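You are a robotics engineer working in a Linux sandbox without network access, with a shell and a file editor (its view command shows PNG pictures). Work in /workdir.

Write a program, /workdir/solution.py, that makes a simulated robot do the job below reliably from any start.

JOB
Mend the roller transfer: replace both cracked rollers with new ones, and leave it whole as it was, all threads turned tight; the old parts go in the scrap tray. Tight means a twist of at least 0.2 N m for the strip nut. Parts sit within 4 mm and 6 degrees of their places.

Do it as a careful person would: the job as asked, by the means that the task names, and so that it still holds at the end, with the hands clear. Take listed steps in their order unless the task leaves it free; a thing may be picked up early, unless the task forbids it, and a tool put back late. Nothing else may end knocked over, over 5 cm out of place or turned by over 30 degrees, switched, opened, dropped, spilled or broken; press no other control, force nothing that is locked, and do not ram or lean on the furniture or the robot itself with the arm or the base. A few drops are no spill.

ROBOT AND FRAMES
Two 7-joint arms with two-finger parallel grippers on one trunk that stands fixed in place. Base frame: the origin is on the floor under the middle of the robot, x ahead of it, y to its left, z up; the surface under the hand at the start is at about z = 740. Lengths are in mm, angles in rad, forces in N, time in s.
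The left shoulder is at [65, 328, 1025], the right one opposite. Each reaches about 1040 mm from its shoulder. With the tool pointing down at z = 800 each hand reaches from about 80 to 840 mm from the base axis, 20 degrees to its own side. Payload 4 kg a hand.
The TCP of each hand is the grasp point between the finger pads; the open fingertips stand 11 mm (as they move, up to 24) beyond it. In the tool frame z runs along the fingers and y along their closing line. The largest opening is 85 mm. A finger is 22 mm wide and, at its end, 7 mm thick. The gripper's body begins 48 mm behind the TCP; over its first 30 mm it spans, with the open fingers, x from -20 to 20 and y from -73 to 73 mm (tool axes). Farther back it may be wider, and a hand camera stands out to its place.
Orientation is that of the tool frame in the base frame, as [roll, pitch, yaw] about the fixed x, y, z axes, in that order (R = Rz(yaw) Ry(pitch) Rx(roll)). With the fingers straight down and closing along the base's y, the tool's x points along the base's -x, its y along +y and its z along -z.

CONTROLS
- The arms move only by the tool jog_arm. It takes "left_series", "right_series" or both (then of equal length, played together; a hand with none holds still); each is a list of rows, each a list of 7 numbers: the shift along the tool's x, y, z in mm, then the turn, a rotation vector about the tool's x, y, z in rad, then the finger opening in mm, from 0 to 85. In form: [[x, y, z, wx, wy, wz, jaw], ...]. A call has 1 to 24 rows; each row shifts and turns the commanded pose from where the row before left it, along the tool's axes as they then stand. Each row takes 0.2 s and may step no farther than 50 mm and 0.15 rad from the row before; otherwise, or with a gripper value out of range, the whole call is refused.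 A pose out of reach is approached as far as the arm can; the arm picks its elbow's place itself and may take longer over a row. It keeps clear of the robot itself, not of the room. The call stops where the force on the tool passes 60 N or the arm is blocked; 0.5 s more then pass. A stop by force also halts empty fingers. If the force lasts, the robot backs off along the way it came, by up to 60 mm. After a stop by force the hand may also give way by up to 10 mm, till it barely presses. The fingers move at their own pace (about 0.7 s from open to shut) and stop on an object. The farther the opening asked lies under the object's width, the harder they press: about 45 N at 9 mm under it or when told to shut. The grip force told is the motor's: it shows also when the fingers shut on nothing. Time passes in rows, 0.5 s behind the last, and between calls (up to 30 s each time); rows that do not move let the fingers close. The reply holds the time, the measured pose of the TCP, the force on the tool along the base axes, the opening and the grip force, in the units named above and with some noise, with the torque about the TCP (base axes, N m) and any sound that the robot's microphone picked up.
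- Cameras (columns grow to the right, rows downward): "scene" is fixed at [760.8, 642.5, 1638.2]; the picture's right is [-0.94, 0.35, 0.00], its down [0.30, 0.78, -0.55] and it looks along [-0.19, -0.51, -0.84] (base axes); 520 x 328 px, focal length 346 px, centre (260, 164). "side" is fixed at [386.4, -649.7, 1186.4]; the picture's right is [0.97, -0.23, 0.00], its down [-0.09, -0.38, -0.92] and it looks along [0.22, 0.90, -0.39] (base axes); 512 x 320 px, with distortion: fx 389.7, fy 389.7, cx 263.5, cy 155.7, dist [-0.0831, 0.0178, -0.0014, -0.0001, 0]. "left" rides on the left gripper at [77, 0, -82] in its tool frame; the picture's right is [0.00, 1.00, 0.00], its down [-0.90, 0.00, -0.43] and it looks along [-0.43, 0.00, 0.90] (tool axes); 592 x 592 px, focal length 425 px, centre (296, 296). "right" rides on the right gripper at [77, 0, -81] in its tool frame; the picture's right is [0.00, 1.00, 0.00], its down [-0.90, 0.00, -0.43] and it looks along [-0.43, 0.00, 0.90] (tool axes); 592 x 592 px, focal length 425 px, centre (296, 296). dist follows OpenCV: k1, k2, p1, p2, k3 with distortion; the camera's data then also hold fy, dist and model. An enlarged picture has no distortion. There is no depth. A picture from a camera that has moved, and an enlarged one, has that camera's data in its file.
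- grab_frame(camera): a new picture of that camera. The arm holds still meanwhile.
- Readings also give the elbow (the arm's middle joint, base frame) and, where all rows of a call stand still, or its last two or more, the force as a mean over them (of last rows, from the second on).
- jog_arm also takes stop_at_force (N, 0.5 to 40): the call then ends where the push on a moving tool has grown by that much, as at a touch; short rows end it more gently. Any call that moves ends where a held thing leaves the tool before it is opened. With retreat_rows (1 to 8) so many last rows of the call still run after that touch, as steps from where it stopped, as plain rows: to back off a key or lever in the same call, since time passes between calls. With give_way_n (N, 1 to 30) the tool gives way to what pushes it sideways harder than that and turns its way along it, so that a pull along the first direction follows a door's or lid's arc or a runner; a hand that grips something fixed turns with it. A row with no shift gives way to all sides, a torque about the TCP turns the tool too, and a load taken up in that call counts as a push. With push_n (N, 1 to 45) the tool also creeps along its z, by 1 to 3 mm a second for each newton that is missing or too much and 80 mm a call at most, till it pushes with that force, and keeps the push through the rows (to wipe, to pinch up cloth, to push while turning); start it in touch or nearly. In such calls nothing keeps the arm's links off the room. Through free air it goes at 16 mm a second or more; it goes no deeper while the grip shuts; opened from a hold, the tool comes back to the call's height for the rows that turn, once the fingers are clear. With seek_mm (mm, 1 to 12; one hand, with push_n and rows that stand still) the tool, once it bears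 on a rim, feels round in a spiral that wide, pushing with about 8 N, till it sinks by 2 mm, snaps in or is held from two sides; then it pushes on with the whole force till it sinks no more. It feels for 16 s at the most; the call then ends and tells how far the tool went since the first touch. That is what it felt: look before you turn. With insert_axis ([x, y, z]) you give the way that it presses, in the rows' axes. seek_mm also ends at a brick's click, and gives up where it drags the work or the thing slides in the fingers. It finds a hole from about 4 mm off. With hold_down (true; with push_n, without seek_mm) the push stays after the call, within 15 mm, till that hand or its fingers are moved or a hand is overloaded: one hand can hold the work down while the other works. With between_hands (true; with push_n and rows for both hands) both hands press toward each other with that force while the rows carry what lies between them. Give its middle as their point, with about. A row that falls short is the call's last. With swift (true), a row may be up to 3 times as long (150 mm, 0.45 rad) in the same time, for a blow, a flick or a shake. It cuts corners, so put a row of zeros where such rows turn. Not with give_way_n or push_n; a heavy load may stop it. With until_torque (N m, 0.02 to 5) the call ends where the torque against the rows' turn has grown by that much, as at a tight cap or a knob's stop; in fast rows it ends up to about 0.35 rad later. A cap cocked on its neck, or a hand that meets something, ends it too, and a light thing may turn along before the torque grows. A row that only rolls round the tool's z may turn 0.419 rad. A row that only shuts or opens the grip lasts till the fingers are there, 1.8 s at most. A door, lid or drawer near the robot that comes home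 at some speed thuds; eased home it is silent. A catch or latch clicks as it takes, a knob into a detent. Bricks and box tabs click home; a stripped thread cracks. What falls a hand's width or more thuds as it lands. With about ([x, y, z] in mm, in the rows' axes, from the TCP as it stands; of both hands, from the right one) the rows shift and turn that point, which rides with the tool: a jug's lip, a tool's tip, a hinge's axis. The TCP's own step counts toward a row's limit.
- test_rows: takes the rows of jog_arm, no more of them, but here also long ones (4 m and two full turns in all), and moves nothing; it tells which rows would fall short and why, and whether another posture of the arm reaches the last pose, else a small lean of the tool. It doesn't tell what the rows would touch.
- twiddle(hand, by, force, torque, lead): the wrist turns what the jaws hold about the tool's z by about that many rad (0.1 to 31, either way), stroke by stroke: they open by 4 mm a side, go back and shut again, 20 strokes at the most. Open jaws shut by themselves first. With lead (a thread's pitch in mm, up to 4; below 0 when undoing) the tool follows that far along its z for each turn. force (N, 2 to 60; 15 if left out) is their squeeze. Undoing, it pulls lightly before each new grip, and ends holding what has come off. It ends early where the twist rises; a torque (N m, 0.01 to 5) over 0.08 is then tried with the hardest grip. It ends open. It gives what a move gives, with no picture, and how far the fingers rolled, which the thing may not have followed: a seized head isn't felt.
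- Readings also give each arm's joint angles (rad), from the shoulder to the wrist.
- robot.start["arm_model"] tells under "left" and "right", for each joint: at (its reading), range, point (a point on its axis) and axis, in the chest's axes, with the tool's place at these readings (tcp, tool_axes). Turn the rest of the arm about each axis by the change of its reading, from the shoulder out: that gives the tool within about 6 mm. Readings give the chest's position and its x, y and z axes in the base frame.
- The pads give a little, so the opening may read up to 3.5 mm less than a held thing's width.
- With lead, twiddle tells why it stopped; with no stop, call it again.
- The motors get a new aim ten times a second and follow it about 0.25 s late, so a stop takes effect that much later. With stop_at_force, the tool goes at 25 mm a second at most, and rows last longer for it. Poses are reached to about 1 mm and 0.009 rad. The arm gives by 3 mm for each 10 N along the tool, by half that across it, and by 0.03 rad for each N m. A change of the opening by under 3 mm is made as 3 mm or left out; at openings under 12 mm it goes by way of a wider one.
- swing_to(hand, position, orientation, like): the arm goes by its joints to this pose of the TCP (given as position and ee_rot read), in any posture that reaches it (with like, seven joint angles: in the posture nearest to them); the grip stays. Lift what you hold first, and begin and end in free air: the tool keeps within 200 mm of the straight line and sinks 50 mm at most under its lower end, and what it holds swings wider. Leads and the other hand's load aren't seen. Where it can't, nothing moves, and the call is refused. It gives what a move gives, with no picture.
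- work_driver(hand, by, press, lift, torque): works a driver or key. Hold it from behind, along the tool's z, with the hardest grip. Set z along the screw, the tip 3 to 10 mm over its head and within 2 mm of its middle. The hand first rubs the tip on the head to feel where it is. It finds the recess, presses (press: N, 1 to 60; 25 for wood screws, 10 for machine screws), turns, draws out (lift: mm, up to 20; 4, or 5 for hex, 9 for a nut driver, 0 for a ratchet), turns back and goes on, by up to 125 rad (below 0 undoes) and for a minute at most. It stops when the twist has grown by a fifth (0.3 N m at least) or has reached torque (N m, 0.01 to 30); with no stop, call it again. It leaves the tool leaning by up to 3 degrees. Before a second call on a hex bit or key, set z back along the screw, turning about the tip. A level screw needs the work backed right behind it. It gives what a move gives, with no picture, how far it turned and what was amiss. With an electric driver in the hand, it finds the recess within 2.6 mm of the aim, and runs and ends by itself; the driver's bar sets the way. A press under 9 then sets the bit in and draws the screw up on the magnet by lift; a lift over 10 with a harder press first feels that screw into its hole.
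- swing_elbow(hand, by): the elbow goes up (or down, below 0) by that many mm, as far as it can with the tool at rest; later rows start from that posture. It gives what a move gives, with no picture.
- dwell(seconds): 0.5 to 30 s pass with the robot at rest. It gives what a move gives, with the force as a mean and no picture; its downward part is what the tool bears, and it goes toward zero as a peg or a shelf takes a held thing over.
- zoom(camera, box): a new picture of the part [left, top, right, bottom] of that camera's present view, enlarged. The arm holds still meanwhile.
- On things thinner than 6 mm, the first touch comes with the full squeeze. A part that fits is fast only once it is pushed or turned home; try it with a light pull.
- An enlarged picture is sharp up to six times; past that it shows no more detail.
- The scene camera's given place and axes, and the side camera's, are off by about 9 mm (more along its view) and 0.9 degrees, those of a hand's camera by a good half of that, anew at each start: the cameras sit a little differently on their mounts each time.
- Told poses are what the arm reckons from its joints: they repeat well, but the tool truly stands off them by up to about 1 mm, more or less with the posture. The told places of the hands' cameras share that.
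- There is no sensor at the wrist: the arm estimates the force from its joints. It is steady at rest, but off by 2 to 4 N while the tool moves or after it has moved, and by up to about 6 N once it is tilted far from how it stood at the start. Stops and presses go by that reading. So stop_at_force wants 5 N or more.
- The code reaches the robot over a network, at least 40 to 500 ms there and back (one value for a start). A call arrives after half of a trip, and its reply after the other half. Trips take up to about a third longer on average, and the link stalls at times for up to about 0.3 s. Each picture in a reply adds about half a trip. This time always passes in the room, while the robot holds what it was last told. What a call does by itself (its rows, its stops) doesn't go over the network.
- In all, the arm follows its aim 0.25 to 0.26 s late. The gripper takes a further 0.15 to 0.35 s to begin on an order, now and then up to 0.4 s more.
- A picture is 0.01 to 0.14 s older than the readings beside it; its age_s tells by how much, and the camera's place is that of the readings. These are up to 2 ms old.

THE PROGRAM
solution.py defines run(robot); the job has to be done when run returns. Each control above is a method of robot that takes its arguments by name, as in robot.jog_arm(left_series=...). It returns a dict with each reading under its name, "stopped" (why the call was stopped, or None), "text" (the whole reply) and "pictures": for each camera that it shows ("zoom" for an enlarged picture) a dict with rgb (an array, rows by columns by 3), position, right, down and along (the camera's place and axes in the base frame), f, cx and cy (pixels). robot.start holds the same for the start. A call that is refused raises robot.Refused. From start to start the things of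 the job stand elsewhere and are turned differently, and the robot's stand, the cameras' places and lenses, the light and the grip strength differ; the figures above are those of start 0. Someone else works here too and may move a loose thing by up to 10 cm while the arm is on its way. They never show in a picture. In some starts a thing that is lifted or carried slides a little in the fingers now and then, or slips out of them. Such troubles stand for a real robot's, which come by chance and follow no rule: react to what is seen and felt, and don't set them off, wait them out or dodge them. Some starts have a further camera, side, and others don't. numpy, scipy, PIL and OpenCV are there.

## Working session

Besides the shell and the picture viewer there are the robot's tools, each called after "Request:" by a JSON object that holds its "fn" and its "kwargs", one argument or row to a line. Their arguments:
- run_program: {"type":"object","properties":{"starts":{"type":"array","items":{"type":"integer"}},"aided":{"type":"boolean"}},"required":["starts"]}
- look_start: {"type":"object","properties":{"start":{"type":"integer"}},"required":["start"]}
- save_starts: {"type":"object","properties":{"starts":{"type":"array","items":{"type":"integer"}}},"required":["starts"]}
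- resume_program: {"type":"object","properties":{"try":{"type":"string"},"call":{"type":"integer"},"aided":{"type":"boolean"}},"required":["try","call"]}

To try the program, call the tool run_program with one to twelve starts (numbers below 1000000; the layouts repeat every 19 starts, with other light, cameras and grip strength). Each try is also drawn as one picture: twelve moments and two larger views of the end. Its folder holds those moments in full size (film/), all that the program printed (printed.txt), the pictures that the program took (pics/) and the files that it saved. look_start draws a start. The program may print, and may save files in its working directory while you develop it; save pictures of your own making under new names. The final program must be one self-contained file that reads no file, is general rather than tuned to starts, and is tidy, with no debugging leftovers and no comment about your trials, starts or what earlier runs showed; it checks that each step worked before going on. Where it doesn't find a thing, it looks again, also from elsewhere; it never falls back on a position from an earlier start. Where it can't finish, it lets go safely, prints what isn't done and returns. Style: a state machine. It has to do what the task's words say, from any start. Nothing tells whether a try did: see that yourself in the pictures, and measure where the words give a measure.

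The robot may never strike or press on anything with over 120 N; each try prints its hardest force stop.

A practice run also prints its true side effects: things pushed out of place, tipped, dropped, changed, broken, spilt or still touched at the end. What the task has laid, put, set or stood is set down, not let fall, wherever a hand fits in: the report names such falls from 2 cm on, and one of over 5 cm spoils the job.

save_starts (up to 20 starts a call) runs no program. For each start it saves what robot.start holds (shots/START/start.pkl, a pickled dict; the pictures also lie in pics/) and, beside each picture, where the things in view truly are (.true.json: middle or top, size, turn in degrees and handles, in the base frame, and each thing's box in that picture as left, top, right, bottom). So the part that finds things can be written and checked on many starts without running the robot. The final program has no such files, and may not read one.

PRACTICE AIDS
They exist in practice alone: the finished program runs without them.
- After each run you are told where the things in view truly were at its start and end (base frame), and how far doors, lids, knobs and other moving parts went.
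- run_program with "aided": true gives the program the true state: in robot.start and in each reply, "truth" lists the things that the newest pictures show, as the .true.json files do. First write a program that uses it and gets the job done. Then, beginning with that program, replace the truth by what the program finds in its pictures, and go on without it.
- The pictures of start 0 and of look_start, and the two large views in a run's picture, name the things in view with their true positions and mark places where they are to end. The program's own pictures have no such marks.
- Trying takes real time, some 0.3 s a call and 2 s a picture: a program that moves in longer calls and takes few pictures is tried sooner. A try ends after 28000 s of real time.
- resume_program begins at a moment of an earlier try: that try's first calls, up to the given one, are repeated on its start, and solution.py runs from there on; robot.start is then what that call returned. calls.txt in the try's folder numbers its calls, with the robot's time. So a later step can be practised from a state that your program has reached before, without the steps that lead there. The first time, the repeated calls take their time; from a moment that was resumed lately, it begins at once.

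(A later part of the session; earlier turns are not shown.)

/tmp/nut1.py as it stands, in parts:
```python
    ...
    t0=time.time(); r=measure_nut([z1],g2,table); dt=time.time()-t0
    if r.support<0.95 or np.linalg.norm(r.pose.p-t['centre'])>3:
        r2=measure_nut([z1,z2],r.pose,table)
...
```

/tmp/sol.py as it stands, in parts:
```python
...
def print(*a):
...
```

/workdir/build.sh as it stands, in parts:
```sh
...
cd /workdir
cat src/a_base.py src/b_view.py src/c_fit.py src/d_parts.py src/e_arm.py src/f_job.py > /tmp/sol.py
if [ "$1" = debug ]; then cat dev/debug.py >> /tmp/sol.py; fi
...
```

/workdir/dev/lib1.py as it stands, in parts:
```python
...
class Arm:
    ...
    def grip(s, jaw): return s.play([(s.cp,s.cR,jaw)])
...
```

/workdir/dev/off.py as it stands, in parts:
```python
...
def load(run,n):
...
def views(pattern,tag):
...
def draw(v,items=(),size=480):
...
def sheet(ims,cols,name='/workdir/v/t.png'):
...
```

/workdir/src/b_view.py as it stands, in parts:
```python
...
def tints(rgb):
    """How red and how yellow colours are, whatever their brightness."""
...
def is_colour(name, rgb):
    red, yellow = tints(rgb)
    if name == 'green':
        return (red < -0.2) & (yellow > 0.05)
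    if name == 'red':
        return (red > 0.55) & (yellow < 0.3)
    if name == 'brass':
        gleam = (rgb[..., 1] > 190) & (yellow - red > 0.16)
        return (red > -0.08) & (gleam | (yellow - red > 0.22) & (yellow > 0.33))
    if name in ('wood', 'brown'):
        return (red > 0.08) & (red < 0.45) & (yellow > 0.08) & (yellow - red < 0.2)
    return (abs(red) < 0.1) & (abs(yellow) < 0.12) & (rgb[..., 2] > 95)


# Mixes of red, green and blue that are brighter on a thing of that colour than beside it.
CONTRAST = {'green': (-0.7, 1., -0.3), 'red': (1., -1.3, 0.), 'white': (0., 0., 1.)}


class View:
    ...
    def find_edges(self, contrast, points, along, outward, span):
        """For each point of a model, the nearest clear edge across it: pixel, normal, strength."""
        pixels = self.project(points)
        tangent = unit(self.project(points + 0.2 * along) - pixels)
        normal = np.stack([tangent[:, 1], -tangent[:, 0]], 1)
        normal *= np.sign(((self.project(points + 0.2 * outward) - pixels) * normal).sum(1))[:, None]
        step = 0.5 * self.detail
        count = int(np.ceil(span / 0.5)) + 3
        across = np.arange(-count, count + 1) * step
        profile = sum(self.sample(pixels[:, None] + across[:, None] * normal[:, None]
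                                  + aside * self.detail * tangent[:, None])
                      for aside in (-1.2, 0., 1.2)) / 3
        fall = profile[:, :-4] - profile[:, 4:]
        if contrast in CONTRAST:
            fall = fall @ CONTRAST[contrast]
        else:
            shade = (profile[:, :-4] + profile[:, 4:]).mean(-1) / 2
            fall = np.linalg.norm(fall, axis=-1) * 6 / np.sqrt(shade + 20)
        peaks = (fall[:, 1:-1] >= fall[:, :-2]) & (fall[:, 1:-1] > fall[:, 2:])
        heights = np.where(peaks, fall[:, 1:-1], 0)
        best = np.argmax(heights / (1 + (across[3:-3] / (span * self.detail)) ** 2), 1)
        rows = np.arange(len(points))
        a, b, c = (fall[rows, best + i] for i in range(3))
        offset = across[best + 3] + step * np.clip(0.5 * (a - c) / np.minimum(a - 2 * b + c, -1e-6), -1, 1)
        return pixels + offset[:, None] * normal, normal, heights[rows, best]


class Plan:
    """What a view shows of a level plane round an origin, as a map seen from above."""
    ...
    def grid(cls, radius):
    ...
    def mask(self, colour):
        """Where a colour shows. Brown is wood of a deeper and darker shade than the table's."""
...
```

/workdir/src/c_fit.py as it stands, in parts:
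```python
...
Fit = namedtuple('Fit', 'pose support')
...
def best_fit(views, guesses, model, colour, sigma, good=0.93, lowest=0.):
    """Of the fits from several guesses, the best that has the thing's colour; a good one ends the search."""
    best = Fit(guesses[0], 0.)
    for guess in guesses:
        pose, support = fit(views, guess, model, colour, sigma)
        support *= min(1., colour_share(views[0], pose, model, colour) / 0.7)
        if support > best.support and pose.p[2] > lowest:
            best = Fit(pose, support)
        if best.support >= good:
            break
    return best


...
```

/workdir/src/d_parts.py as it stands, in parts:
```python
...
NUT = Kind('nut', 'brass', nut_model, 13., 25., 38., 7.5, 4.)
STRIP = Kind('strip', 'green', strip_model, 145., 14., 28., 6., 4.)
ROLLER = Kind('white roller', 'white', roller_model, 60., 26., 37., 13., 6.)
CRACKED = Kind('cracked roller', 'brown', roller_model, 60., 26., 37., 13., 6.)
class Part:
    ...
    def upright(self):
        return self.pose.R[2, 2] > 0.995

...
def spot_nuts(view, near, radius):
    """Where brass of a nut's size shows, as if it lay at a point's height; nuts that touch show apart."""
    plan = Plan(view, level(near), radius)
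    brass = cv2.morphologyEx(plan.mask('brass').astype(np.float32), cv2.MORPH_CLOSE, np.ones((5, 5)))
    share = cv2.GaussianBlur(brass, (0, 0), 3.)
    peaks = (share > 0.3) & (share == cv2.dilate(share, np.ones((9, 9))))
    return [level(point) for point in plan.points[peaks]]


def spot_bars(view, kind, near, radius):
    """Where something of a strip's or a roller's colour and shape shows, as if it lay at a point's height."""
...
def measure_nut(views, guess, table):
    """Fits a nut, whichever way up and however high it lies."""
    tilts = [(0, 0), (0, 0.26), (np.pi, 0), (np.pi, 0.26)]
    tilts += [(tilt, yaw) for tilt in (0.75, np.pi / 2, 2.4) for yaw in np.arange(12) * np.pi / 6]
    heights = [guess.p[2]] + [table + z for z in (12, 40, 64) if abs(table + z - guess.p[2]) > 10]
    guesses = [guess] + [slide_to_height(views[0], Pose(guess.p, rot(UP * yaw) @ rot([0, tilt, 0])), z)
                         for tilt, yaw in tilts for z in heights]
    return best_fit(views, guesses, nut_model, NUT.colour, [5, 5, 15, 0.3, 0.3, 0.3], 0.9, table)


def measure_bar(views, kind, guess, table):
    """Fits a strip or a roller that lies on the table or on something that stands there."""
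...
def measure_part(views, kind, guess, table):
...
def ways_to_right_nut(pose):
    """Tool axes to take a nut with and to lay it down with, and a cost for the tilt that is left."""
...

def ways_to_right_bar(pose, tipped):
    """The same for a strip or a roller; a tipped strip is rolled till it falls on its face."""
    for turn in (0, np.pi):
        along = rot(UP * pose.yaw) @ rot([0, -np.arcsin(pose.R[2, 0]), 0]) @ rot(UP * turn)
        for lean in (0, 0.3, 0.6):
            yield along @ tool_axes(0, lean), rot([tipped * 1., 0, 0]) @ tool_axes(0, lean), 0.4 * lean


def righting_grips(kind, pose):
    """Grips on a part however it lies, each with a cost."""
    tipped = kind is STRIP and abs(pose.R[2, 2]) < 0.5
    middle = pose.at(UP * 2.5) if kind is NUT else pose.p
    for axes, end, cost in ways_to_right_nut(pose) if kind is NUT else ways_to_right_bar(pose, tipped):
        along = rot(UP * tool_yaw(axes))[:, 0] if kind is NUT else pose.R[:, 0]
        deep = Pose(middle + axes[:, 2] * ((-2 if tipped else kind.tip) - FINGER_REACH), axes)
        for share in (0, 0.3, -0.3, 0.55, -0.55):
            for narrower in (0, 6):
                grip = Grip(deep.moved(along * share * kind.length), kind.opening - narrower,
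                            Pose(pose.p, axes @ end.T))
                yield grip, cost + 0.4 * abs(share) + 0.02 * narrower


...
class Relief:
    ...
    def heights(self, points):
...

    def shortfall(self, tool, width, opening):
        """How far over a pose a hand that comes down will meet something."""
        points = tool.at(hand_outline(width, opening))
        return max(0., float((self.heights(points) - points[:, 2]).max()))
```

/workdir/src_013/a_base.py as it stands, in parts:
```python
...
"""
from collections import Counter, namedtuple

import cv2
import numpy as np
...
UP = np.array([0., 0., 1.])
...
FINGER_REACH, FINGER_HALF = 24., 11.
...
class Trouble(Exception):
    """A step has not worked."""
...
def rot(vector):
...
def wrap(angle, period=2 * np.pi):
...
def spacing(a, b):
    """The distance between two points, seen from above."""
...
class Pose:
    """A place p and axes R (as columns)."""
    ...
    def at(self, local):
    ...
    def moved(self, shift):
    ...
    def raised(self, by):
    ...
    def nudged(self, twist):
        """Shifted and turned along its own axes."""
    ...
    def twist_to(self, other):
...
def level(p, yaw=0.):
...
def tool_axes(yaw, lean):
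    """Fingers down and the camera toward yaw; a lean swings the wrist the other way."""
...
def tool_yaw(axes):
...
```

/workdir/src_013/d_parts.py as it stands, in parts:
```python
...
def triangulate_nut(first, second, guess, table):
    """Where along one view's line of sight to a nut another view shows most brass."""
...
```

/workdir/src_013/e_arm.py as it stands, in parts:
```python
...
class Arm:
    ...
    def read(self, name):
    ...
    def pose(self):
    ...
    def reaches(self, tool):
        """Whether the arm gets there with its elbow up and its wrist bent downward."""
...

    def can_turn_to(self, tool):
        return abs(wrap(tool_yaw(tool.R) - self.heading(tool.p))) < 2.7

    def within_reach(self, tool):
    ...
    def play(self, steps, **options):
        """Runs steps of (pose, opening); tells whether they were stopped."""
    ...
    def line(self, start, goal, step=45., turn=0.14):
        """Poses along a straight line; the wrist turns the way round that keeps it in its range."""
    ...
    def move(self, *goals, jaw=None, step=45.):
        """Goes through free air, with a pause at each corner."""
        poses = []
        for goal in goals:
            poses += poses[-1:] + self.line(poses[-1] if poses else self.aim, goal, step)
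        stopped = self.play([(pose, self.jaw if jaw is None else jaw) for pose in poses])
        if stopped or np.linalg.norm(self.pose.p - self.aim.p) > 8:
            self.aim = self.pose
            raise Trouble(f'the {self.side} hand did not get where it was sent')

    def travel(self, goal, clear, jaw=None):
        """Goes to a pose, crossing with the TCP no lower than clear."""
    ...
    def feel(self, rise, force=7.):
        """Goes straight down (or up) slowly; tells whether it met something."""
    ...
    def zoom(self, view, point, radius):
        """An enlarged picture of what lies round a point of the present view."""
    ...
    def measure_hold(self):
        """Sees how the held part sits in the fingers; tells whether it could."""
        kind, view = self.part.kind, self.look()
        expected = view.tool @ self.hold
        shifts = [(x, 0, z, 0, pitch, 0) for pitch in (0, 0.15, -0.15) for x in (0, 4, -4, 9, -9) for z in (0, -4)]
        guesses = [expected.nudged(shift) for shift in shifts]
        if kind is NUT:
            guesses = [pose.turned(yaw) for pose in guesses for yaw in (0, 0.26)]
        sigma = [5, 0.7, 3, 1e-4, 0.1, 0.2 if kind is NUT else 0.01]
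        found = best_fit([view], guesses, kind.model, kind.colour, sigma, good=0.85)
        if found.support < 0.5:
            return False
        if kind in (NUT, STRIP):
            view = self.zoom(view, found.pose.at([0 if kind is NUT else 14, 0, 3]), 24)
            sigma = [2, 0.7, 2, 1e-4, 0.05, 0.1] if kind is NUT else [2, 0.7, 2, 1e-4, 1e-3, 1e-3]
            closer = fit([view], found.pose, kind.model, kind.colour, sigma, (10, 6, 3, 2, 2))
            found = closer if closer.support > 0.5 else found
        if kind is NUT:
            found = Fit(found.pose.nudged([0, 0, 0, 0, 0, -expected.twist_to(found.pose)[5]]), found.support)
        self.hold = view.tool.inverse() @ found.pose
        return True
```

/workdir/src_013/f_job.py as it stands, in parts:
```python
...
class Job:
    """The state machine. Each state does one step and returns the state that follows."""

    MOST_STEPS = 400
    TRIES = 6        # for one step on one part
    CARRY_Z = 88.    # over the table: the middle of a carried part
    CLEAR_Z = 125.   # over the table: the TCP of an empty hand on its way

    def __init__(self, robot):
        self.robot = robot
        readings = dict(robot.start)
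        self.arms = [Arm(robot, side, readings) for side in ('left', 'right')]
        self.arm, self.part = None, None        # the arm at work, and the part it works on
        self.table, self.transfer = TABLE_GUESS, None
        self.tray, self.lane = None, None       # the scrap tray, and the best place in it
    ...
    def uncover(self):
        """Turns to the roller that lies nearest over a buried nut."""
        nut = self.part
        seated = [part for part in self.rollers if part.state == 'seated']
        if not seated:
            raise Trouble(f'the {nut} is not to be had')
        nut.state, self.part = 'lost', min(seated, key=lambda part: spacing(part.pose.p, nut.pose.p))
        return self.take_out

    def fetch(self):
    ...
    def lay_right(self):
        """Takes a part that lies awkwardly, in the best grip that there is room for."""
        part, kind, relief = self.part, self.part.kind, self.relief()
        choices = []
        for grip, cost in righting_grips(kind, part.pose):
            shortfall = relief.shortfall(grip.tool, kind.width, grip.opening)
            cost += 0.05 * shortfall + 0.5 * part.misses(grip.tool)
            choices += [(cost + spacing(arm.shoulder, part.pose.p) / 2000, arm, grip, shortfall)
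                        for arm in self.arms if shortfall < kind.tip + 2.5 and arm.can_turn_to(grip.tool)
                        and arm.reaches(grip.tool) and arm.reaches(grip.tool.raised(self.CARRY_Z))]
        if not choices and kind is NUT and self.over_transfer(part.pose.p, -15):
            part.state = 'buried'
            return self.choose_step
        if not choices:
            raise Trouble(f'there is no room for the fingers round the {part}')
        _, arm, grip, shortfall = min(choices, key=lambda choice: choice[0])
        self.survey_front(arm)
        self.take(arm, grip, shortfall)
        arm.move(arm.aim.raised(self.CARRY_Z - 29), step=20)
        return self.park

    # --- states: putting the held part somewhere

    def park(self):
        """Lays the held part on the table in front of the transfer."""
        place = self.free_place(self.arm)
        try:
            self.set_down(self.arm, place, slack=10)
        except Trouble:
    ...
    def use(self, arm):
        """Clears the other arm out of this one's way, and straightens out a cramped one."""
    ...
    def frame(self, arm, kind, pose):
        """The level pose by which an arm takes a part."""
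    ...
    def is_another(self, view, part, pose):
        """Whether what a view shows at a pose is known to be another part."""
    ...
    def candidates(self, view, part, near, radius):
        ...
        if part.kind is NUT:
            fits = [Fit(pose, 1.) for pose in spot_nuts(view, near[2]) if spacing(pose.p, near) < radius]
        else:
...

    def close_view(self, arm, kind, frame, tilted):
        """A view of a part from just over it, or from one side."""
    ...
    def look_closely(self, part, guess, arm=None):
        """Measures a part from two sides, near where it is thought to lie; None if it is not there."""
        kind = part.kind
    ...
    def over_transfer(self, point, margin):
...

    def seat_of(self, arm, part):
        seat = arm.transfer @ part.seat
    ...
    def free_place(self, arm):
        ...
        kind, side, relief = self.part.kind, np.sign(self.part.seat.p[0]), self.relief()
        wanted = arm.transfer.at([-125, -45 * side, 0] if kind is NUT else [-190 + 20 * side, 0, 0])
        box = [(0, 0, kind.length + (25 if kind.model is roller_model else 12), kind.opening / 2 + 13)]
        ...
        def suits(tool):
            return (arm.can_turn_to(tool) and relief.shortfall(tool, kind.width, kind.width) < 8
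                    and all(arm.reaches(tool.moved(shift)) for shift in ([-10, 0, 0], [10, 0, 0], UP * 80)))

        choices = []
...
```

```bash
cd /workdir && python3 - <<'E'
def sub(f,a,b):
    s=open('src/'+f).read(); assert s.count(a)==1,(f,a,s.count(a)); open('src/'+f,'w').write(s.replace(a,b))
sub('b_view.py',"gleam = (rgb[..., 1] > 190) & (yellow - red > 0.16)","gleam = (rgb[..., 1] > 190) & (yellow > 0.18) & (yellow - red > 0.18)")
sub('b_view.py',"""            fall = fall @ CONTRAST[contrast]
        else:""","""            fall = fall @ CONTRAST[contrast]
        elif contrast == 'brass':
            fall = abs(fall @ (0.7, 0.5, -1.2))
        else:""")
E
python3 /tmp/nut1.py
```

```text
013_start14 v197 2 0.0 z 7 tilt 0 | err [0.28 0.5  0.94] tilt 0 sup 0.95 col 0.97 0.0s | err [0.24 0.55 0.62] tilt 0 sup 0.95
013_start14 v202 2 0.0 z 18 tilt 90 | err [ 0.67 -0.31  1.83] tilt 90 sup 0.94 col 0.97 0.7s | err [ 0.54 -0.3   1.1 ] tilt 91 sup 0.58
013_start14 v207 2 0.0 z 18 tilt 90 | err [ 0.76 -0.29  2.39] tilt 91 sup 0.89 col 0.98 1.6s | err [ 0.42 -0.29  0.68] tilt 91 sup 0.57
013_start14 v212 2 0.0 z 18 tilt 90 | err [ 0.83 -0.23  2.54] tilt 91 sup 0.91 col 0.98 1.2s | err [ 0.62 -0.23  0.92] tilt 91 sup 0.55
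013_start14 v218 2 0.0 z 18 tilt 90 | err [ 0.66 -0.16  2.38] tilt 91 sup 0.86 col 0.97 2.6s | err [ 0.46 -0.16  0.85] tilt 91 sup 0.54
013_start14 v222 2 0.0 z 18 tilt 90 | err [ 0.44 -0.18  1.87] tilt 91 sup 0.91 col 0.97 1.1s | err [ 0.23 -0.17  0.75] tilt 91 sup 0.54
013_start14 v227 2 0.0 z 18 tilt 90 | err [ 0.64 -0.42  1.95] tilt 93 sup 0.70 col 0.96 1.6s | err [ 0.47 -0.44  1.06] tilt 92 sup 0.50
013_start14 v234 2 0.0 z 18 tilt 90 | err [ 0.56 -0.45  2.55] tilt 92 sup 0.90 col 0.98 0.7s | err [ 0.31 -0.47  0.49] tilt 92 sup 0.52
013_start14 v240 2 0.0 z 18 tilt 90 | err [ 0.93 -0.2   2.7 ] tilt 91 sup 0.84 col 0.93 1.6s | err [ 0.58 -0.19  0.82] tilt 91 sup 0.54
013_start14 v256 2 0.0 z 18 tilt 90 | err [ 0.78 -0.31  2.51] tilt 92 sup 0.89 col 0.92 1.7s | err [ 0.51 -0.27  0.92] tilt 92 sup 0.55
013_start14 v261 2 0.0 z 18 tilt 90 | err [ 0.75 -0.39  2.59] tilt 92 sup 0.87 col 0.90 1.7s | err [ 0.38 -0.35  0.61] tilt 92 sup 0.54
013_start14 v266 2 0.0 z 18 tilt 90 | err [ 0.78 -0.25  2.12] tilt 91 sup 0.91 col 0.98 0.8s | err [ 0.54 -0.25  0.94] tilt 91 sup 0.56
013_start14 v272 2 2.0 z 18 tilt 90 | err [ 0.51 -0.32  2.13] tilt 91 sup 0.88 col 0.98 1.8s | err [ 0.31 -0.32  1.01] tilt 91 sup 0.54
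013_start15 v105 2 2.0 z 65 tilt 0 | err [-2.44 -0.3  -1.86] tilt 3 sup 0.96 col 1.00 0.0s | err [-2.38  0.02  1.16] tilt 3 sup 0.67
013_start2 v076 1 0.0 z 7 tilt 0 | err [-0.11 -0.16  0.63] tilt 1 sup 0.93 col 1.00 0.0s | err [ 0.13 -0.19  1.31] tilt 1 sup 0.91
013_start3 v032 2 0.0 z 46 tilt 14 | err [-3.13  2.82 -2.28] tilt 18 sup 0.93 col 0.70 0.2s | err [-0.88 -0.46  1.72] tilt 14 sup 0.88
013_start3 v037 2 0.0 z 47 tilt 36 | err [-1.42 -0.15  2.03] tilt 36 sup 0.87 col 0.98 2.0s | err [-1.34 -0.2   1.72] tilt 36 sup 0.93
013_start3 v042 2 0.0 z 46 tilt 12 | err [-2.99  1.57 -6.55] tilt 15 sup 0.80 col 0.79 2.2s | err [-1.81  2.4  -2.21] tilt 12 sup 0.46
013_start4 v073 2 0.0 z 7 tilt 0 | err [ 1.35  0.27 -2.18] tilt 14 sup 0.60 col 0.57 2.8s | err [ 1.14 -1.31  0.63] tilt 1 sup 0.61
013_start4 v078 2 0.0 z 7 tilt 0 | err [ 0.45 -1.27  1.33] tilt 1 sup 0.81 col 0.84 2.1s | err [ 0.04 -1.4   0.33] tilt 0 sup 0.75
013_start8 v075 2 0.0 z 47 tilt 56 | err [-0.3  -0.41  1.72] tilt 56 sup 0.93 col 0.93 0.5s | err [-0.3  -0.39  1.03] tilt 56 sup 0.91
38
013_start3 46 747 [[540.0, 58.0], [550.0, 36.0]] [[542.0, 55.0, 747.0], [552.0, 32.0, 747.0]]
013_start3 46 800 [[560.0, 34.0], [564.0, 22.0]] [[542.0, 55.0, 747.0], [552.0, 32.0, 747.0]]
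013_start3 54 747 [[540.0, 54.0], [550.0, 34.0]] [[542.0, 55.0, 747.0], [552.0, 32.0, 747.0]]
013_start3 54 800 [[552.0, 50.0], [558.0, 36.0]] [[542.0, 55.0, 747.0], [552.0, 32.0, 747.0]]
013_start3 48 747 [[544.0, 54.0], [552.0, 34.0], [600.0, -48.0], [600.0, -2.0], [600.0, 36.0], [600.0, 62.0]] [[542.0, 55.0, 747.0], [552.0, 32.0, 747.0]]
013_start3 48 800 [[538.0, 46.0], [544.0, 32.0], [584.0, -24.0]] [[542.0, 55.0, 747.0], [552.0, 32.0, 747.0]]
013_start8 79 747 [[442.0, 96.0], [446.0, 78.0]] [[442.0, 98.0, 747.0], [448.0, 72.0, 753.0]]
013_start8 79 800 [[464.0, 82.0]] [[442.0, 98.0, 747.0], [448.0, 72.0, 753.0]]
013_start8 85 747 [[442.0, 96.0], [446.0, 76.0]] [[442.0, 98.0, 747.0], [448.0, 72.0, 753.0]]
013_start8 85 800 [[452.0, 88.0]] [[442.0, 98.0, 747.0], [448.0, 72.0, 753.0]]
013_start8 82 747 [[444.0, 96.0], [448.0, 76.0]] [[442.0, 98.0, 747.0], [448.0, 72.0, 753.0]]
013_start8 82 800 [[438.0, 88.0]] [[442.0, 98.0, 747.0], [448.0, 72.0, 753.0]]
```

```bash
cd /workdir && cat > /tmp/m.py <<'E'
exec(open('/workdir/dev/off.py').read())
ims=[];ms=[]
for run,n in (('013_start3',32),('013_start3',42),('013_start4',73),('013_start3',48)):
    v=load(run,n); ims.append(draw(v,size=400)); m=is_colour('brass',v.rgb).astype(np.uint8)*255; ms.append(cv2.cvtColor(cv2.resize(m,(400,400)),cv2.COLOR_GRAY2BGR))
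    if v.f>500:
        c=v.rgb.shape[0]//2
        print(run,n,v.d['gain'],[ (v.rgb[c+dy,c+dx].round().tolist(),np.round(tints(v.rgb[c+dy,c+dx]),2).tolist()) for dy,dx in ((90,0),(-90,0),(0,90),(0,-90),(0,250))])
sheet(ims+ms,4)
E
python3 /tmp/m.py
```

```text
013_start3 32 [0.94 0.95 0.99] [([207.0, 167.0, 73.0], [0.20999999344348907, 0.7799999713897705]), ([227.0, 212.0, 123.0], [0.07000000029802322, 0.5199999809265137]), ([210.0, 171.0, 74.0], [0.20000000298023224, 0.7900000214576721]), ([224.0, 192.0, 95.0], [0.15000000596046448, 0.6700000166893005]), ([202.0, 202.0, 202.0], [0.0, 0.0])]
013_start3 42 [0.87 0.87 0.9 ] [([222.0, 204.0, 102.0], [0.07999999821186066, 0.6600000262260437]), ([221.0, 220.0, 181.0], [0.009999999776482582, 0.1899999976158142]), ([207.0, 165.0, 73.0], [0.2199999988079071, 0.7799999713897705]), ([222.0, 221.0, 140.0], [0.009999999776482582, 0.4399999976158142]), ([148.0, 148.0, 146.0], [0.0, 0.009999999776482582])]
013_start4 73 [0.91 0.94 1.05] [([134.0, 109.0, 84.0], [0.1899999976158142, 0.25]), ([58.0, 102.0, 71.0], [-0.5199999809265137, 0.3400000035762787]), ([208.0, 167.0, 70.0], [0.20999999344348907, 0.8199999928474426]), ([190.0, 152.0, 63.0], [0.20999999344348907, 0.8299999833106995]), ([108.0, 90.0, 71.0], [0.17000000178813934, 0.2199999988079071])]
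```

View /workdir/v/t.png

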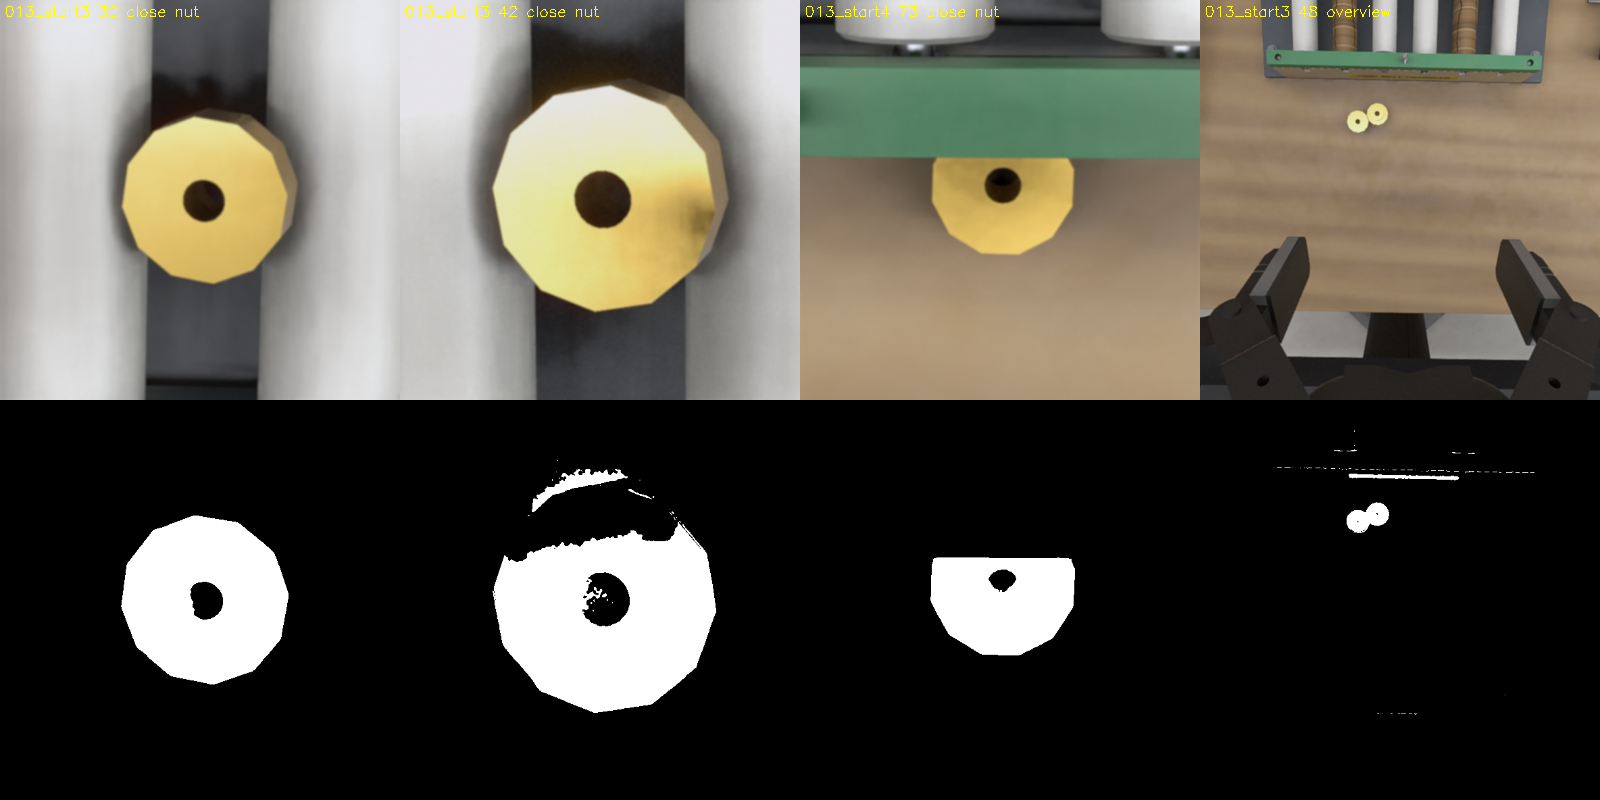

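```bash
cd /workdir && python3 - <<'E'
def sub(f,a,b):
    s=open('src/'+f).read(); assert s.count(a)==1,(f,a,s.count(a)); open('src/'+f,'w').write(s.replace(a,b))
sub('b_view.py',"""        elif contrast == 'brass':
            fall = abs(fall @ (0.7, 0.5, -1.2))
        else:
            shade = (profile[:, :-4] + profile[:, 4:]).mean(-1) / 2
            fall = np.linalg.norm(fall, axis=-1) * 6 / np.sqrt(shade + 20)
""","""        else:
            shade = (profile[:, :-4] + profile[:, 4:]).mean(-1) / 2
            change = np.linalg.norm(fall, axis=-1) * 6 / np.sqrt(shade + 20)
            fall = change.clip(0, 6) + 0.2 * change + abs(fall @ YELLOWNESS) if contrast == 'brass' else change
""")
sub('b_view.py',"""'white': (0., 0., 1.)}
""","""'white': (0., 0., 1.)}
YELLOWNESS = (0.7, 0.5, -1.2)
""")
sub('c_fit.py',"colour) / 0.7)","colour) / 0.5)")
sub('d_parts.py',"""    brass = cv2.morphologyEx(plan.mask('brass').astype(np.float32), cv2.MORPH_CLOSE, np.ones((5, 5)))
    share = cv2.GaussianBlur(brass, (0, 0), 3.)
""","""    brass = cv2.morphologyEx(plan.mask('brass').astype(np.uint8), cv2.MORPH_CLOSE, np.ones((5, 5)))
    _, blobs, stats, _ = cv2.connectedComponentsWithStats(brass)
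    short = np.hypot(stats[:, cv2.CC_STAT_WIDTH], stats[:, cv2.CC_STAT_HEIGHT]) * Plan.CELL < 95
    share = cv2.GaussianBlur(short[blobs].astype(np.float32), (0, 0), 3.)
""")
E
python3 /tmp/nut1.py | cut -c1-160
```

```text
013_start10 v084 1 158.2 z 65 tilt 0 | err [-156.12   35.07   -4.76] tilt 0 sup 0.00 col 0.00 0.5s | err [-156.12   35.07   -4.76] tilt 0 sup 0.00
013_start14 v192 2 0.0 z 65 tilt 0 | err [-2.38  0.86  1.59] tilt 17 sup 0.93 col 0.83 0.0s | err [-0.22 -0.08  1.27] tilt 0 sup 0.73
013_start14 v202 2 0.0 z 18 tilt 90 | err [ 0.92 -0.32  3.03] tilt 90 sup 1.00 col 0.93 1.3s | err [ 0.53 -0.3   0.99] tilt 90 sup 0.61
013_start14 v212 2 0.0 z 18 tilt 90 | err [ 0.87 -0.22  2.74] tilt 91 sup 0.94 col 0.96 1.2s | err [ 0.6  -0.22  0.94] tilt 91 sup 0.61
013_start14 v227 2 0.0 z 18 tilt 90 | err [ 0.74 -0.37  2.49] tilt 93 sup 0.77 col 0.98 2.6s | err [ 0.5  -0.43  1.08] tilt 92 sup 0.52
013_start4 v073 2 0.0 z 7 tilt 0 | err [-2.15 -0.39 -6.4 ] tilt 18 sup 0.74 col 0.61 2.5s | err [ 1.12 -1.33  0.63] tilt 1 sup 0.68
013_start4 v078 2 0.0 z 7 tilt 0 | err [ 0.59 -1.39  1.53] tilt 1 sup 0.79 col 0.82 2.4s | err [ 0.06 -1.4   0.33] tilt 0 sup 0.76
013_start4 v089 1 190.7 z 65 tilt 0 | err [-195.58   41.35  -58.2 ] tilt 0 sup 0.00 col 0.00 0.2s | err [-195.58   41.35  -58.2 ] tilt 0 sup 0.00
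013_start8 v075 2 0.0 z 47 tilt 56 | err [-0.46 -0.41  0.86] tilt 56 sup 0.92 col 0.91 0.5s | err [-0.31 -0.4   0.98] tilt 56 sup 0.93
38
013_start3 46 747 [[540.0, 58.0], [550.0, 36.0]] [[542.0, 55.0, 747.0], [552.0, 32.0, 747.0]]
013_start3 46 800 [[560.0, 34.0], [564.0, 22.0]] [[542.0, 55.0, 747.0], [552.0, 32.0, 747.0]]
013_start3 54 747 [[540.0, 54.0], [550.0, 34.0]] [[542.0, 55.0, 747.0], [552.0, 32.0, 747.0]]
013_start3 54 800 [[552.0, 50.0], [558.0, 36.0]] [[542.0, 55.0, 747.0], [552.0, 32.0, 747.0]]
013_start3 48 747 [[544.0, 54.0], [552.0, 34.0]] [[542.0, 55.0, 747.0], [552.0, 32.0, 747.0]]
013_start3 48 800 [[538.0, 46.0], [544.0, 32.0]] [[542.0, 55.0, 747.0], [552.0, 32.0, 747.0]]
013_start8 79 747 [[442.0, 96.0], [446.0, 78.0]] [[442.0, 98.0, 747.0], [448.0, 72.0, 753.0]]
013_start8 79 800 [[464.0, 82.0]] [[442.0, 98.0, 747.0], [448.0, 72.0, 753.0]]
013_start8 85 747 [[442.0, 96.0], [446.0, 76.0]] [[442.0, 98.0, 747.0], [448.0, 72.0, 753.0]]
013_start8 85 800 [[452.0, 88.0]] [[442.0, 98.0, 747.0], [448.0, 72.0, 753.0]]
013_start8 82 747 [[444.0, 96.0], [448.0, 76.0]] [[442.0, 98.0, 747.0], [448.0, 72.0, 753.0]]
013_start8 82 800 [[438.0, 88.0]] [[442.0, 98.0, 747.0], [448.0, 72.0, 753.0]]
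```

```bash
cd /workdir && python3 - <<'E'
def sub(f,a,b):
    s=open('src/'+f).read(); assert s.count(a)==1,(f,a,s.count(a)); open('src/'+f,'w').write(s.replace(a,b))
sub('b_view.py',"fall = change.clip(0, 6) + 0.2 * change + abs(fall @ YELLOWNESS) if contrast == 'brass' else change","fall = 0.3 * change + abs(fall @ YELLOWNESS) if contrast == 'brass' else change")
sub('b_view.py',"YELLOWNESS = (0.7, 0.5, -1.2)","YELLOWNESS = (0.5, 0.3, -0.8)")
sub('d_parts.py',"""    _, blobs, stats, _ = cv2.connectedComponentsWithStats(brass)
""","""    _, blobs, stats, _ = cv2.connectedComponentsWithStats(cv2.morphologyEx(brass, cv2.MORPH_OPEN, np.ones((3, 3))))
""")
sub('d_parts.py',"0.3, 0.3, 0.3], 0.9, table)","0.3, 0.3, 0.3], 0.96, table)")
E
sed -i 's/if r.support<0.95 or/if r.support<0.96 or abs(np.degrees(np.arccos(r.pose.R[2,2]))-t["tilt"])>4 or/' /tmp/nut1.py; python3 /tmp/nut1.py | cut -c1-160 | head -24
```

```text
013_start14 v207 2 0.0 z 18 tilt 90 | err [ 0.83 -0.3   2.78] tilt 91 sup 0.91 col 0.98 2.9s | err [ 0.38 -0.29  0.7 ] tilt 91 sup 0.59
013_start14 v212 2 0.0 z 18 tilt 90 | err [ 0.85 -0.24  2.62] tilt 91 sup 0.85 col 0.98 2.3s | err [ 0.63 -0.24  0.92] tilt 91 sup 0.55
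013_start14 v218 2 0.0 z 18 tilt 90 | err [ 0.7  -0.17  2.56] tilt 91 sup 0.85 col 0.98 2.1s | err [ 0.46 -0.17  0.84] tilt 91 sup 0.55
013_start14 v222 2 0.0 z 18 tilt 90 | err [ 0.74 -0.18  2.99] tilt 91 sup 0.92 col 0.98 1.9s | err [ 0.17 -0.17  0.77] tilt 91 sup 0.58
013_start14 v227 2 0.0 z 18 tilt 90 | err [ 0.76 -0.39  2.58] tilt 93 sup 0.68 col 0.94 1.8s | err [ 0.34 -1.12  0.92] tilt 95 sup 0.41
013_start14 v234 2 0.0 z 18 tilt 90 | err [ 0.58 -0.45  2.6 ] tilt 92 sup 0.86 col 0.97 1.8s | err [ 0.31 -0.48  0.48] tilt 92 sup 0.52
013_start14 v240 2 0.0 z 18 tilt 90 | err [ 0.89 -0.21  2.44] tilt 91 sup 0.85 col 0.98 1.9s | err [ 0.57 -0.19  0.83] tilt 91 sup 0.56
013_start14 v256 2 0.0 z 18 tilt 90 | err [ 0.83 -0.31  2.72] tilt 92 sup 0.92 col 0.90 1.8s | err [ 0.55 -0.27  0.89] tilt 92 sup 0.58
013_start14 v261 2 0.0 z 18 tilt 90 | err [ 0.69 -0.41  2.24] tilt 92 sup 0.90 col 0.90 1.8s | err [ 0.36 -0.36  0.61] tilt 92 sup 0.56
013_start14 v266 2 0.0 z 18 tilt 90 | err [ 0.79 -0.26  2.18] tilt 91 sup 0.93 col 0.98 3.2s | err [ 0.54 -0.25  0.96] tilt 91 sup 0.57
013_start14 v272 2 2.0 z 18 tilt 90 | err [ 0.58 -0.34  2.5 ] tilt 91 sup 0.91 col 0.98 3.3s | err [ 0.3  -0.34  0.99] tilt 92 sup 0.57
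013_start3 v037 2 0.0 z 47 tilt 36 | err [-1.41 -0.14  2.09] tilt 36 sup 0.95 col 0.98 3.2s | err [-1.34 -0.19  1.71] tilt 36 sup 0.96
013_start4 v073 2 0.0 z 7 tilt 0 | err [-0.57 -1.17 -0.42] tilt 14 sup 0.76 col 0.72 3.2s | err [ 1.22 -1.37  0.69] tilt 1 sup 0.67
013_start4 v078 2 0.0 z 7 tilt 0 | err [-1.24 -1.72  0.85] tilt 14 sup 0.83 col 0.88 3.2s | err [ 0.04 -1.38  0.3 ] tilt 0 sup 0.76
013_start8 v075 2 0.0 z 47 tilt 56 | err [-0.33 -0.47  1.62] tilt 56 sup 0.91 col 0.90 1.7s | err [-0.34 -0.45  0.98] tilt 56 sup 0.90
38
013_start3 46 747 [[540.0, 58.0], [550.0, 36.0]] [[542.0, 55.0, 747.0], [552.0, 32.0, 747.0]]
013_start3 46 800 [[560.0, 34.0], [564.0, 22.0]] [[542.0, 55.0, 747.0], [552.0, 32.0, 747.0]]
013_start3 54 747 [[540.0, 54.0], [550.0, 34.0]] [[542.0, 55.0, 747.0], [552.0, 32.0, 747.0]]
013_start3 54 800 [[552.0, 50.0], [558.0, 36.0]] [[542.0, 55.0, 747.0], [552.0, 32.0, 747.0]]
013_start3 48 747 [[544.0, 54.0], [552.0, 34.0], [600.0, -48.0], [600.0, -2.0], [600.0, 36.0], [600.0, 64.0], [602.0, -48.0], [602.0, -2.0], [602.0, 36.0], [602
013_start3 48 800 [[538.0, 46.0], [544.0, 32.0]] [[542.0, 55.0, 747.0], [552.0, 32.0, 747.0]]
013_start8 79 747 [[442.0, 96.0], [446.0, 78.0]] [[442.0, 98.0, 747.0], [448.0, 72.0, 753.0]]
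013_start8 79 800 [[464.0, 82.0]] [[442.0, 98.0, 747.0], [448.0, 72.0, 753.0]]
```

```bash
cd /workdir && python3 - <<'E'
def sub(f,a,b):
    s=open('src/'+f).read(); assert s.count(a)==1,(f,a,s.count(a)); open('src/'+f,'w').write(s.replace(a,b))
sub('d_parts.py',"""    peaks = (share > 0.3) & (share == cv2.dilate(share, np.ones((9, 9))))
    return [level(point) for point in plan.points[peaks]]
""","""    peaks = plan.points[(share > 0.42) & (share == cv2.dilate(share, np.ones((9, 9))))]
    return [level(peak) for i, peak in enumerate(peaks) if all(spacing(peak, other) > 8 for other in peaks[:i])]
""")
E
cat > /tmp/hold.py <<'E'
exec(open('/workdir/dev/off.py').read())
new=dict(globals())
old={}
for f in ('a_base','b_view','c_fit','d_parts','e_arm','f_job'): exec(open(f'/workdir/src_013/{f}.py').read(),old)
K={'nut':'NUT','strip':'STRIP','white roller':'ROLLER'}
def run(ns,v,z,kind):
    def cv(v):
        p=dict(v.d['picture']); p['rgb']=v.raw
        return ns['View'](p,ns['Pose'](*v.d['tool']),ns['Pose'](*v.d['mount']),v.d['width'],v.d['gain'])
    class A: pass
    a=A(); a.part=A(); a.part.kind=ns[K[kind]]; a.hold=ns['Pose'](*v.d['hold']); a.look=lambda:cv(v); a.zoom=lambda *x:cv(z)
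    ok=ns['Arm'].measure_hold(a); return ok,a.hold
vs=list(views('013_*','hold'))
out={}
for i,v in enumerate(vs):
    if v.f>500 or not v.d['hold']: continue
    kind=v.d['tag'][5:]; z=vs[i+1] if i+1<len(vs) and vs[i+1].f>500 else v
    (ok0,h0),(ok1,h1)=run(old,v,z,kind),run(new,v,z,kind)
    d=h0.twist_to(h1)*[1,1,1,57,57,57]; out.setdefault(kind,[]).append(abs(d))
    if ok0!=ok1 or abs(d[:3]).max()>0.4: print(v.name,kind,ok0,ok1,d,h0.p,h1.p)
for k,d in out.items(): print(k,len(d),np.mean(d,0),np.max(d,0))
E
python3 /tmp/hold.py
cat > /tmp/bars.py <<'E'
exec(open('/workdir/dev/off.py').read())
K={'strip':(STRIP,'guide strip'),'white roller':(ROLLER,None),'cracked roller':(CRACKED,None)}
v=load('013_start18',48); print({t['name'] for t in v.d['truth']})
for n in (48,52,67):
    v=load('013_start18',n); table=v.transfer.p[2]
    g=level([580,-55,790]); r=measure_bar([v],CRACKED,g,table); print(n,r.pose.p,r.support,[(lambda f:(f.pose.p,round(f.support,2)))(measure_bar([v],CRACKED,x,table)) for x in spot_bars(v,CRACKED,g.p,200)])
E
python3 /tmp/bars.py
```

```text
nut 34 [0.04 0.01 0.05 0.04 0.04 0.  ] [0.12 0.06 0.14 0.91 0.27 0.01]
strip 45 [0. 0. 0. 0. 0. 0.] [0. 0. 0. 0. 0. 0.]
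white roller 17 [0. 0. 0. 0. 0. 0.] [0. 0. 0. 0. 0. 0.]
{'guide strip', 'white roller', 'leaflet', 'scrap tray', 'cracked roller', 'strip nut'}
48 [580. -55. 790.] 0.0 [(array([ 567.99, -116.92,  770.71]), 0.88)]
52 [580. -55. 790.] 0.0 [(array([ 572.48, -114.65,  781.11]), 0.9)]
67 [580. -55. 790.] 0.0 [(array([ 557.53, -119.64,  757.49]), 0.92)]
```

```bash
cd /workdir && python3 - <<'E'
def sub(f,a,b):
    s=open('src/'+f).read(); assert s.count(a)==1,(f,a,s.count(a)); open('src/'+f,'w').write(s.replace(a,b))
sub('f_job.py','''        if kind is NUT:
            first = arm.zoom(first, guess.p, 24)
        second = self.close_view(arm, kind, self.frame(arm, kind, guess), tilted=True)
        if kind is NUT:
            guess = triangulate_nut(first, second, guess, self.table)
            found = measure_nut([first, arm.zoom(second, guess.p, 24)], guess)
        else:
            found = measure_bar([first, second], kind, guess, self.table)
        return found.pose if found.support > 0.5 else None
''','''        if kind is NUT:
            first = arm.zoom(first, guess.p, 24)
        found = measure_part([first], kind, guess, self.table)
        if kind is not NUT or found.support < 0.96:
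            guess = found.pose if found.support > 0.5 else guess
            second = self.close_view(arm, kind, self.frame(arm, kind, guess), tilted=True)
            second = arm.zoom(second, guess.p, 24) if kind is NUT else second
            both = measure_part([first, second], kind, guess, self.table)
            found = both if both.support > 0.5 or found.support < 0.8 else found
        return found.pose if found.support > 0.5 and not self.is_another(first, part, found.pose) else None
''')
sub('f_job.py','"""Measures a part from two sides, near where it is thought to lie; None if it is not there."""','"""Measures a part from above and from one side, near where it is thought to lie; None if it is not there."""')
sub('f_job.py',"fits = [Fit(pose, 1.) for pose in spot_nuts(view, near[2]) if spacing(pose.p, near) < radius]","fits = [Fit(pose, 1.) for pose in spot_nuts(view, near, radius)]")
sub('f_job.py',"wanted = arm.transfer.at([-125, -45 * side, 0] if kind is NUT else [-190 + 20 * side, 0, 0])","wanted = arm.transfer.at([-238, -45 * side, 0] if kind is NUT else [-165 + 20 * side, 0, 0])")
sub('f_job.py',"TRIES = 6 ","TRIES = 8 ")
sub('f_job.py','''        if not choices and kind is NUT and self.over_transfer(part.pose.p, -15):
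            part.state = 'buried'
            return self.choose_step
        if not choices:
            raise Trouble(f'there is no room for the fingers round the {part}')
''','''        if not choices:
            return self.drag_clear
''')
sub('f_job.py','''    # --- states: putting the held part somewhere
''','''    def drag_clear(self):
        """Makes room round a part: the shut fingertips press on its back and draw it away from what is near."""
        part, relief = self.part, self.relief()
        if part.kind is NUT and self.over_transfer(part.pose.p, -15) and self.covering(part):
            part.state = 'buried'
            return self.choose_step
        shift = min((rot(UP * yaw)[:, 0] * self.DRAG for yaw in np.arange(16) * np.pi / 8),
                    key=lambda shift: sum(relief.crowding(part.kind, part.pose.moved(t * shift)) for t in (0.5, 1)))
        back, heading = part.pose.p + UP * part.kind.rest, np.arctan2(shift[1], shift[0])
        choices = []
        for turn, lean in product(range(4), (0, 0.3, -0.3)):
            tool = Pose(back, tool_axes(heading + turn * np.pi / 2, lean)).nudged([0, 0, -FINGER_REACH, 0, 0, 0])
            shortfall = max(relief.shortfall(tool.moved(t * shift), 0, 0) for t in (0, 0.5, 1))
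            choices += [(shortfall + 3 * abs(lean) + turn % 2 + spacing(arm.shoulder, back) / 500, arm, tool)
                        for arm in self.arms if shortfall < 3 and arm.can_come_down_to(tool)]
        if not choices:
            raise Trouble(f'there is no room for the fingers round the {part}')
        _, arm, tool = min(choices, key=lambda choice: choice[0])
        self.use(arm).travel(tool.raised(20), self.table + self.CLEAR_Z, jaw=0)
        if arm.feel(-25):
            arm.play([(pose, 0) for pose in arm.line(arm.aim.raised(-2), arm.aim.raised(-2).moved(shift), 3.)],
                     stop_at_force=15)
        arm.move(arm.aim.raised(20))
        raise Trouble(f'the {part} had to be drawn clear')

    # --- states: putting the held part somewhere
''')
sub('f_job.py',"""                        for arm in self.arms if shortfall < kind.tip + 2.5 and arm.can_turn_to(grip.tool)
                        and arm.reaches(grip.tool) and arm.reaches(grip.tool.raised(self.CARRY_Z))]
""","""                        for arm in self.arms if shortfall < kind.tip + 2.5 and arm.can_come_down_to(grip.tool)]
""")
sub('f_job.py',"""            return (arm.can_turn_to(tool) and relief.shortfall(tool, kind.width, kind.width) < 8
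                    and all(arm.reaches(tool.moved(shift)) for shift in ([-10, 0, 0], [10, 0, 0], UP * 80)))
""","""            return (all(arm.can_come_down_to(tool.moved([x, 0, 0])) for x in (-10, 10))
                    and relief.shortfall(tool, kind.width, kind.width) < 8)
""")
sub('e_arm.py','''    def can_turn_to(self, tool):
        return abs(wrap(tool_yaw(tool.R) - self.heading(tool.p))) < 2.7
''','''    def can_come_down_to(self, tool):
        turn = wrap(tool_yaw(tool.R) - self.heading(tool.p))
        return abs(turn) < 2.7 and self.reaches(tool) and self.reaches(tool.raised(85))
''')
sub('f_job.py','''        nut = self.part
        seated = [part for part in self.rollers if part.state == 'seated']
        if not seated:
            raise Trouble(f'the {nut} is not to be had')
        nut.state, self.part = 'lost', min(seated, key=lambda part: spacing(part.pose.p, nut.pose.p))
        return self.take_out
''','''        nut = self.part
        seated = [part for part in self.rollers if part.state == 'seated']
        if not seated:
            raise Trouble(f'the {nut} is not to be had')
        nut.state, self.part = 'lost', min(seated, key=lambda part: spacing(part.pose.p, nut.pose.p))
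        return self.take_out
''')
sub('f_job.py','''    def seat_of(self, arm, part):''','''    def covering(self, nut):
        """Whether a seated roller lies over a nut, or close beside it."""
        return any(part.state == 'seated' and abs(part.pose.local(nut.pose.p)[1]) < 50 and part.pose.p[2] > nut.pose.p[2]
                   for part in self.cracked + self.rollers)

    def seat_of(self, arm, part):''')
sub('f_job.py',"""    CLEAR_Z = 125. ""","""    DRAG = 22.       # how far a part is drawn at a time
    CLEAR_Z = 125. """)
sub('a_base.py',"from collections import Counter, namedtuple\n","from collections import Counter, namedtuple\nfrom itertools import product\n")
sub('d_parts.py','''    def shortfall(self, tool, width, opening):''','''    def crowding(self, kind, pose):
        """How much stands round a part; what is near counts most."""
        size = np.array([kind.length, kind.width / 2])
        local = Plan.grid(kind.length + 35)[::2, ::2].reshape(-1, 3)
        gaps = np.linalg.norm((abs(local[:, :2]) - size).clip(0), axis=1)
        local, gaps = local[gaps < 35], gaps[gaps < 35]
        rises = self.heights(level(pose.p, pose.yaw).at(local)) - (pose.p[2] - kind.rest) - 2
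        return float(np.sqrt(rises.clip(0)) @ np.exp(-gaps / 8))

    def shortfall(self, tool, width, opening):''')
sub('d_parts.py','''def ways_to_right_bar(pose, tipped):
    """The same for a strip or a roller; a tipped strip is rolled till it falls on its face."""
    for turn in (0, np.pi):
        along = rot(UP * pose.yaw) @ rot([0, -np.arcsin(pose.R[2, 0]), 0]) @ rot(UP * turn)
        for lean in (0, 0.3, 0.6):
            yield along @ tool_axes(0, lean), rot([tipped * 1., 0, 0]) @ tool_axes(0, lean), 0.4 * lean
''','''def ways_to_right_bar(pose, tipped, rolls):
    """The same for a strip or a roller; a tipped strip is rolled till it falls on its face."""
    for turn, roll, lean in product((0, np.pi), rolls, (0, 0.3, 0.6)):
        along = rot(UP * pose.yaw) @ rot([0, -np.arcsin(pose.R[2, 0]), 0]) @ rot(UP * turn) @ rot([roll, 0, 0])
        yield along @ tool_axes(0, lean), rot([tipped * 1., 0, 0]) @ tool_axes(0, lean), 0.4 * lean + abs(roll)
''')
sub('d_parts.py','''    for axes, end, cost in ways_to_right_nut(pose) if kind is NUT else ways_to_right_bar(pose, tipped):
''','''    rolls = [0] if kind is STRIP else [0, 0.3, -0.3]
    for axes, end, cost in ways_to_right_nut(pose) if kind is NUT else ways_to_right_bar(pose, tipped, rolls):
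''')
sub('d_parts.py',"return self.pose.R[2, 2] > 0.995","return self.pose.R[2, 2] > (0.96 if self.kind is NUT else 0.995)")
sub('e_arm.py','''        stopped = self.play([(pose, self.jaw if jaw is None else jaw) for pose in poses])
        if stopped or np.linalg.norm(self.pose.p - self.aim.p) > 8:
            self.aim = self.pose
            raise Trouble(f'the {self.side} hand did not get where it was sent')
''','''        for poses in (poses, poses[-1:] * 4):
            if self.play([(pose, self.jaw if jaw is None else jaw) for pose in poses]):
                break
            if np.linalg.norm(self.pose.p - self.aim.p) < 8:
                return
        self.aim = self.pose
        raise Trouble(f'the {self.side} hand did not get where it was sent')
''')
E
grep -n "can_turn_to\|triangulate" src/*.py dev/*.py; awk '/STATE look_for_part cracked.*#222/{f=1} f{print; n++} n>3{exit}' runs/013_start18/log.txt | cut -c1-250; grep -h "fell short\|falls short\|short of" runs/013_*/calls.txt | head -3
```

```text
STATE look_for_part cracked roller (x +0, y -66) #222 t521 wall 821
      #223 t523 l jog_a n7  p[575.8, 266.4, 997.8] F[-0.1, 1.2, 1.0] M[-0.34, -0.27, -0.12] w85.2/0.1 q -0.6 0.7 -1.3 1.6 0.9 1.2 -0.9 
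look_for_part: the left hand did not get where it was sent
STATE back_off cracked roller (x +0, y -66) #223 t523 wall 823
```

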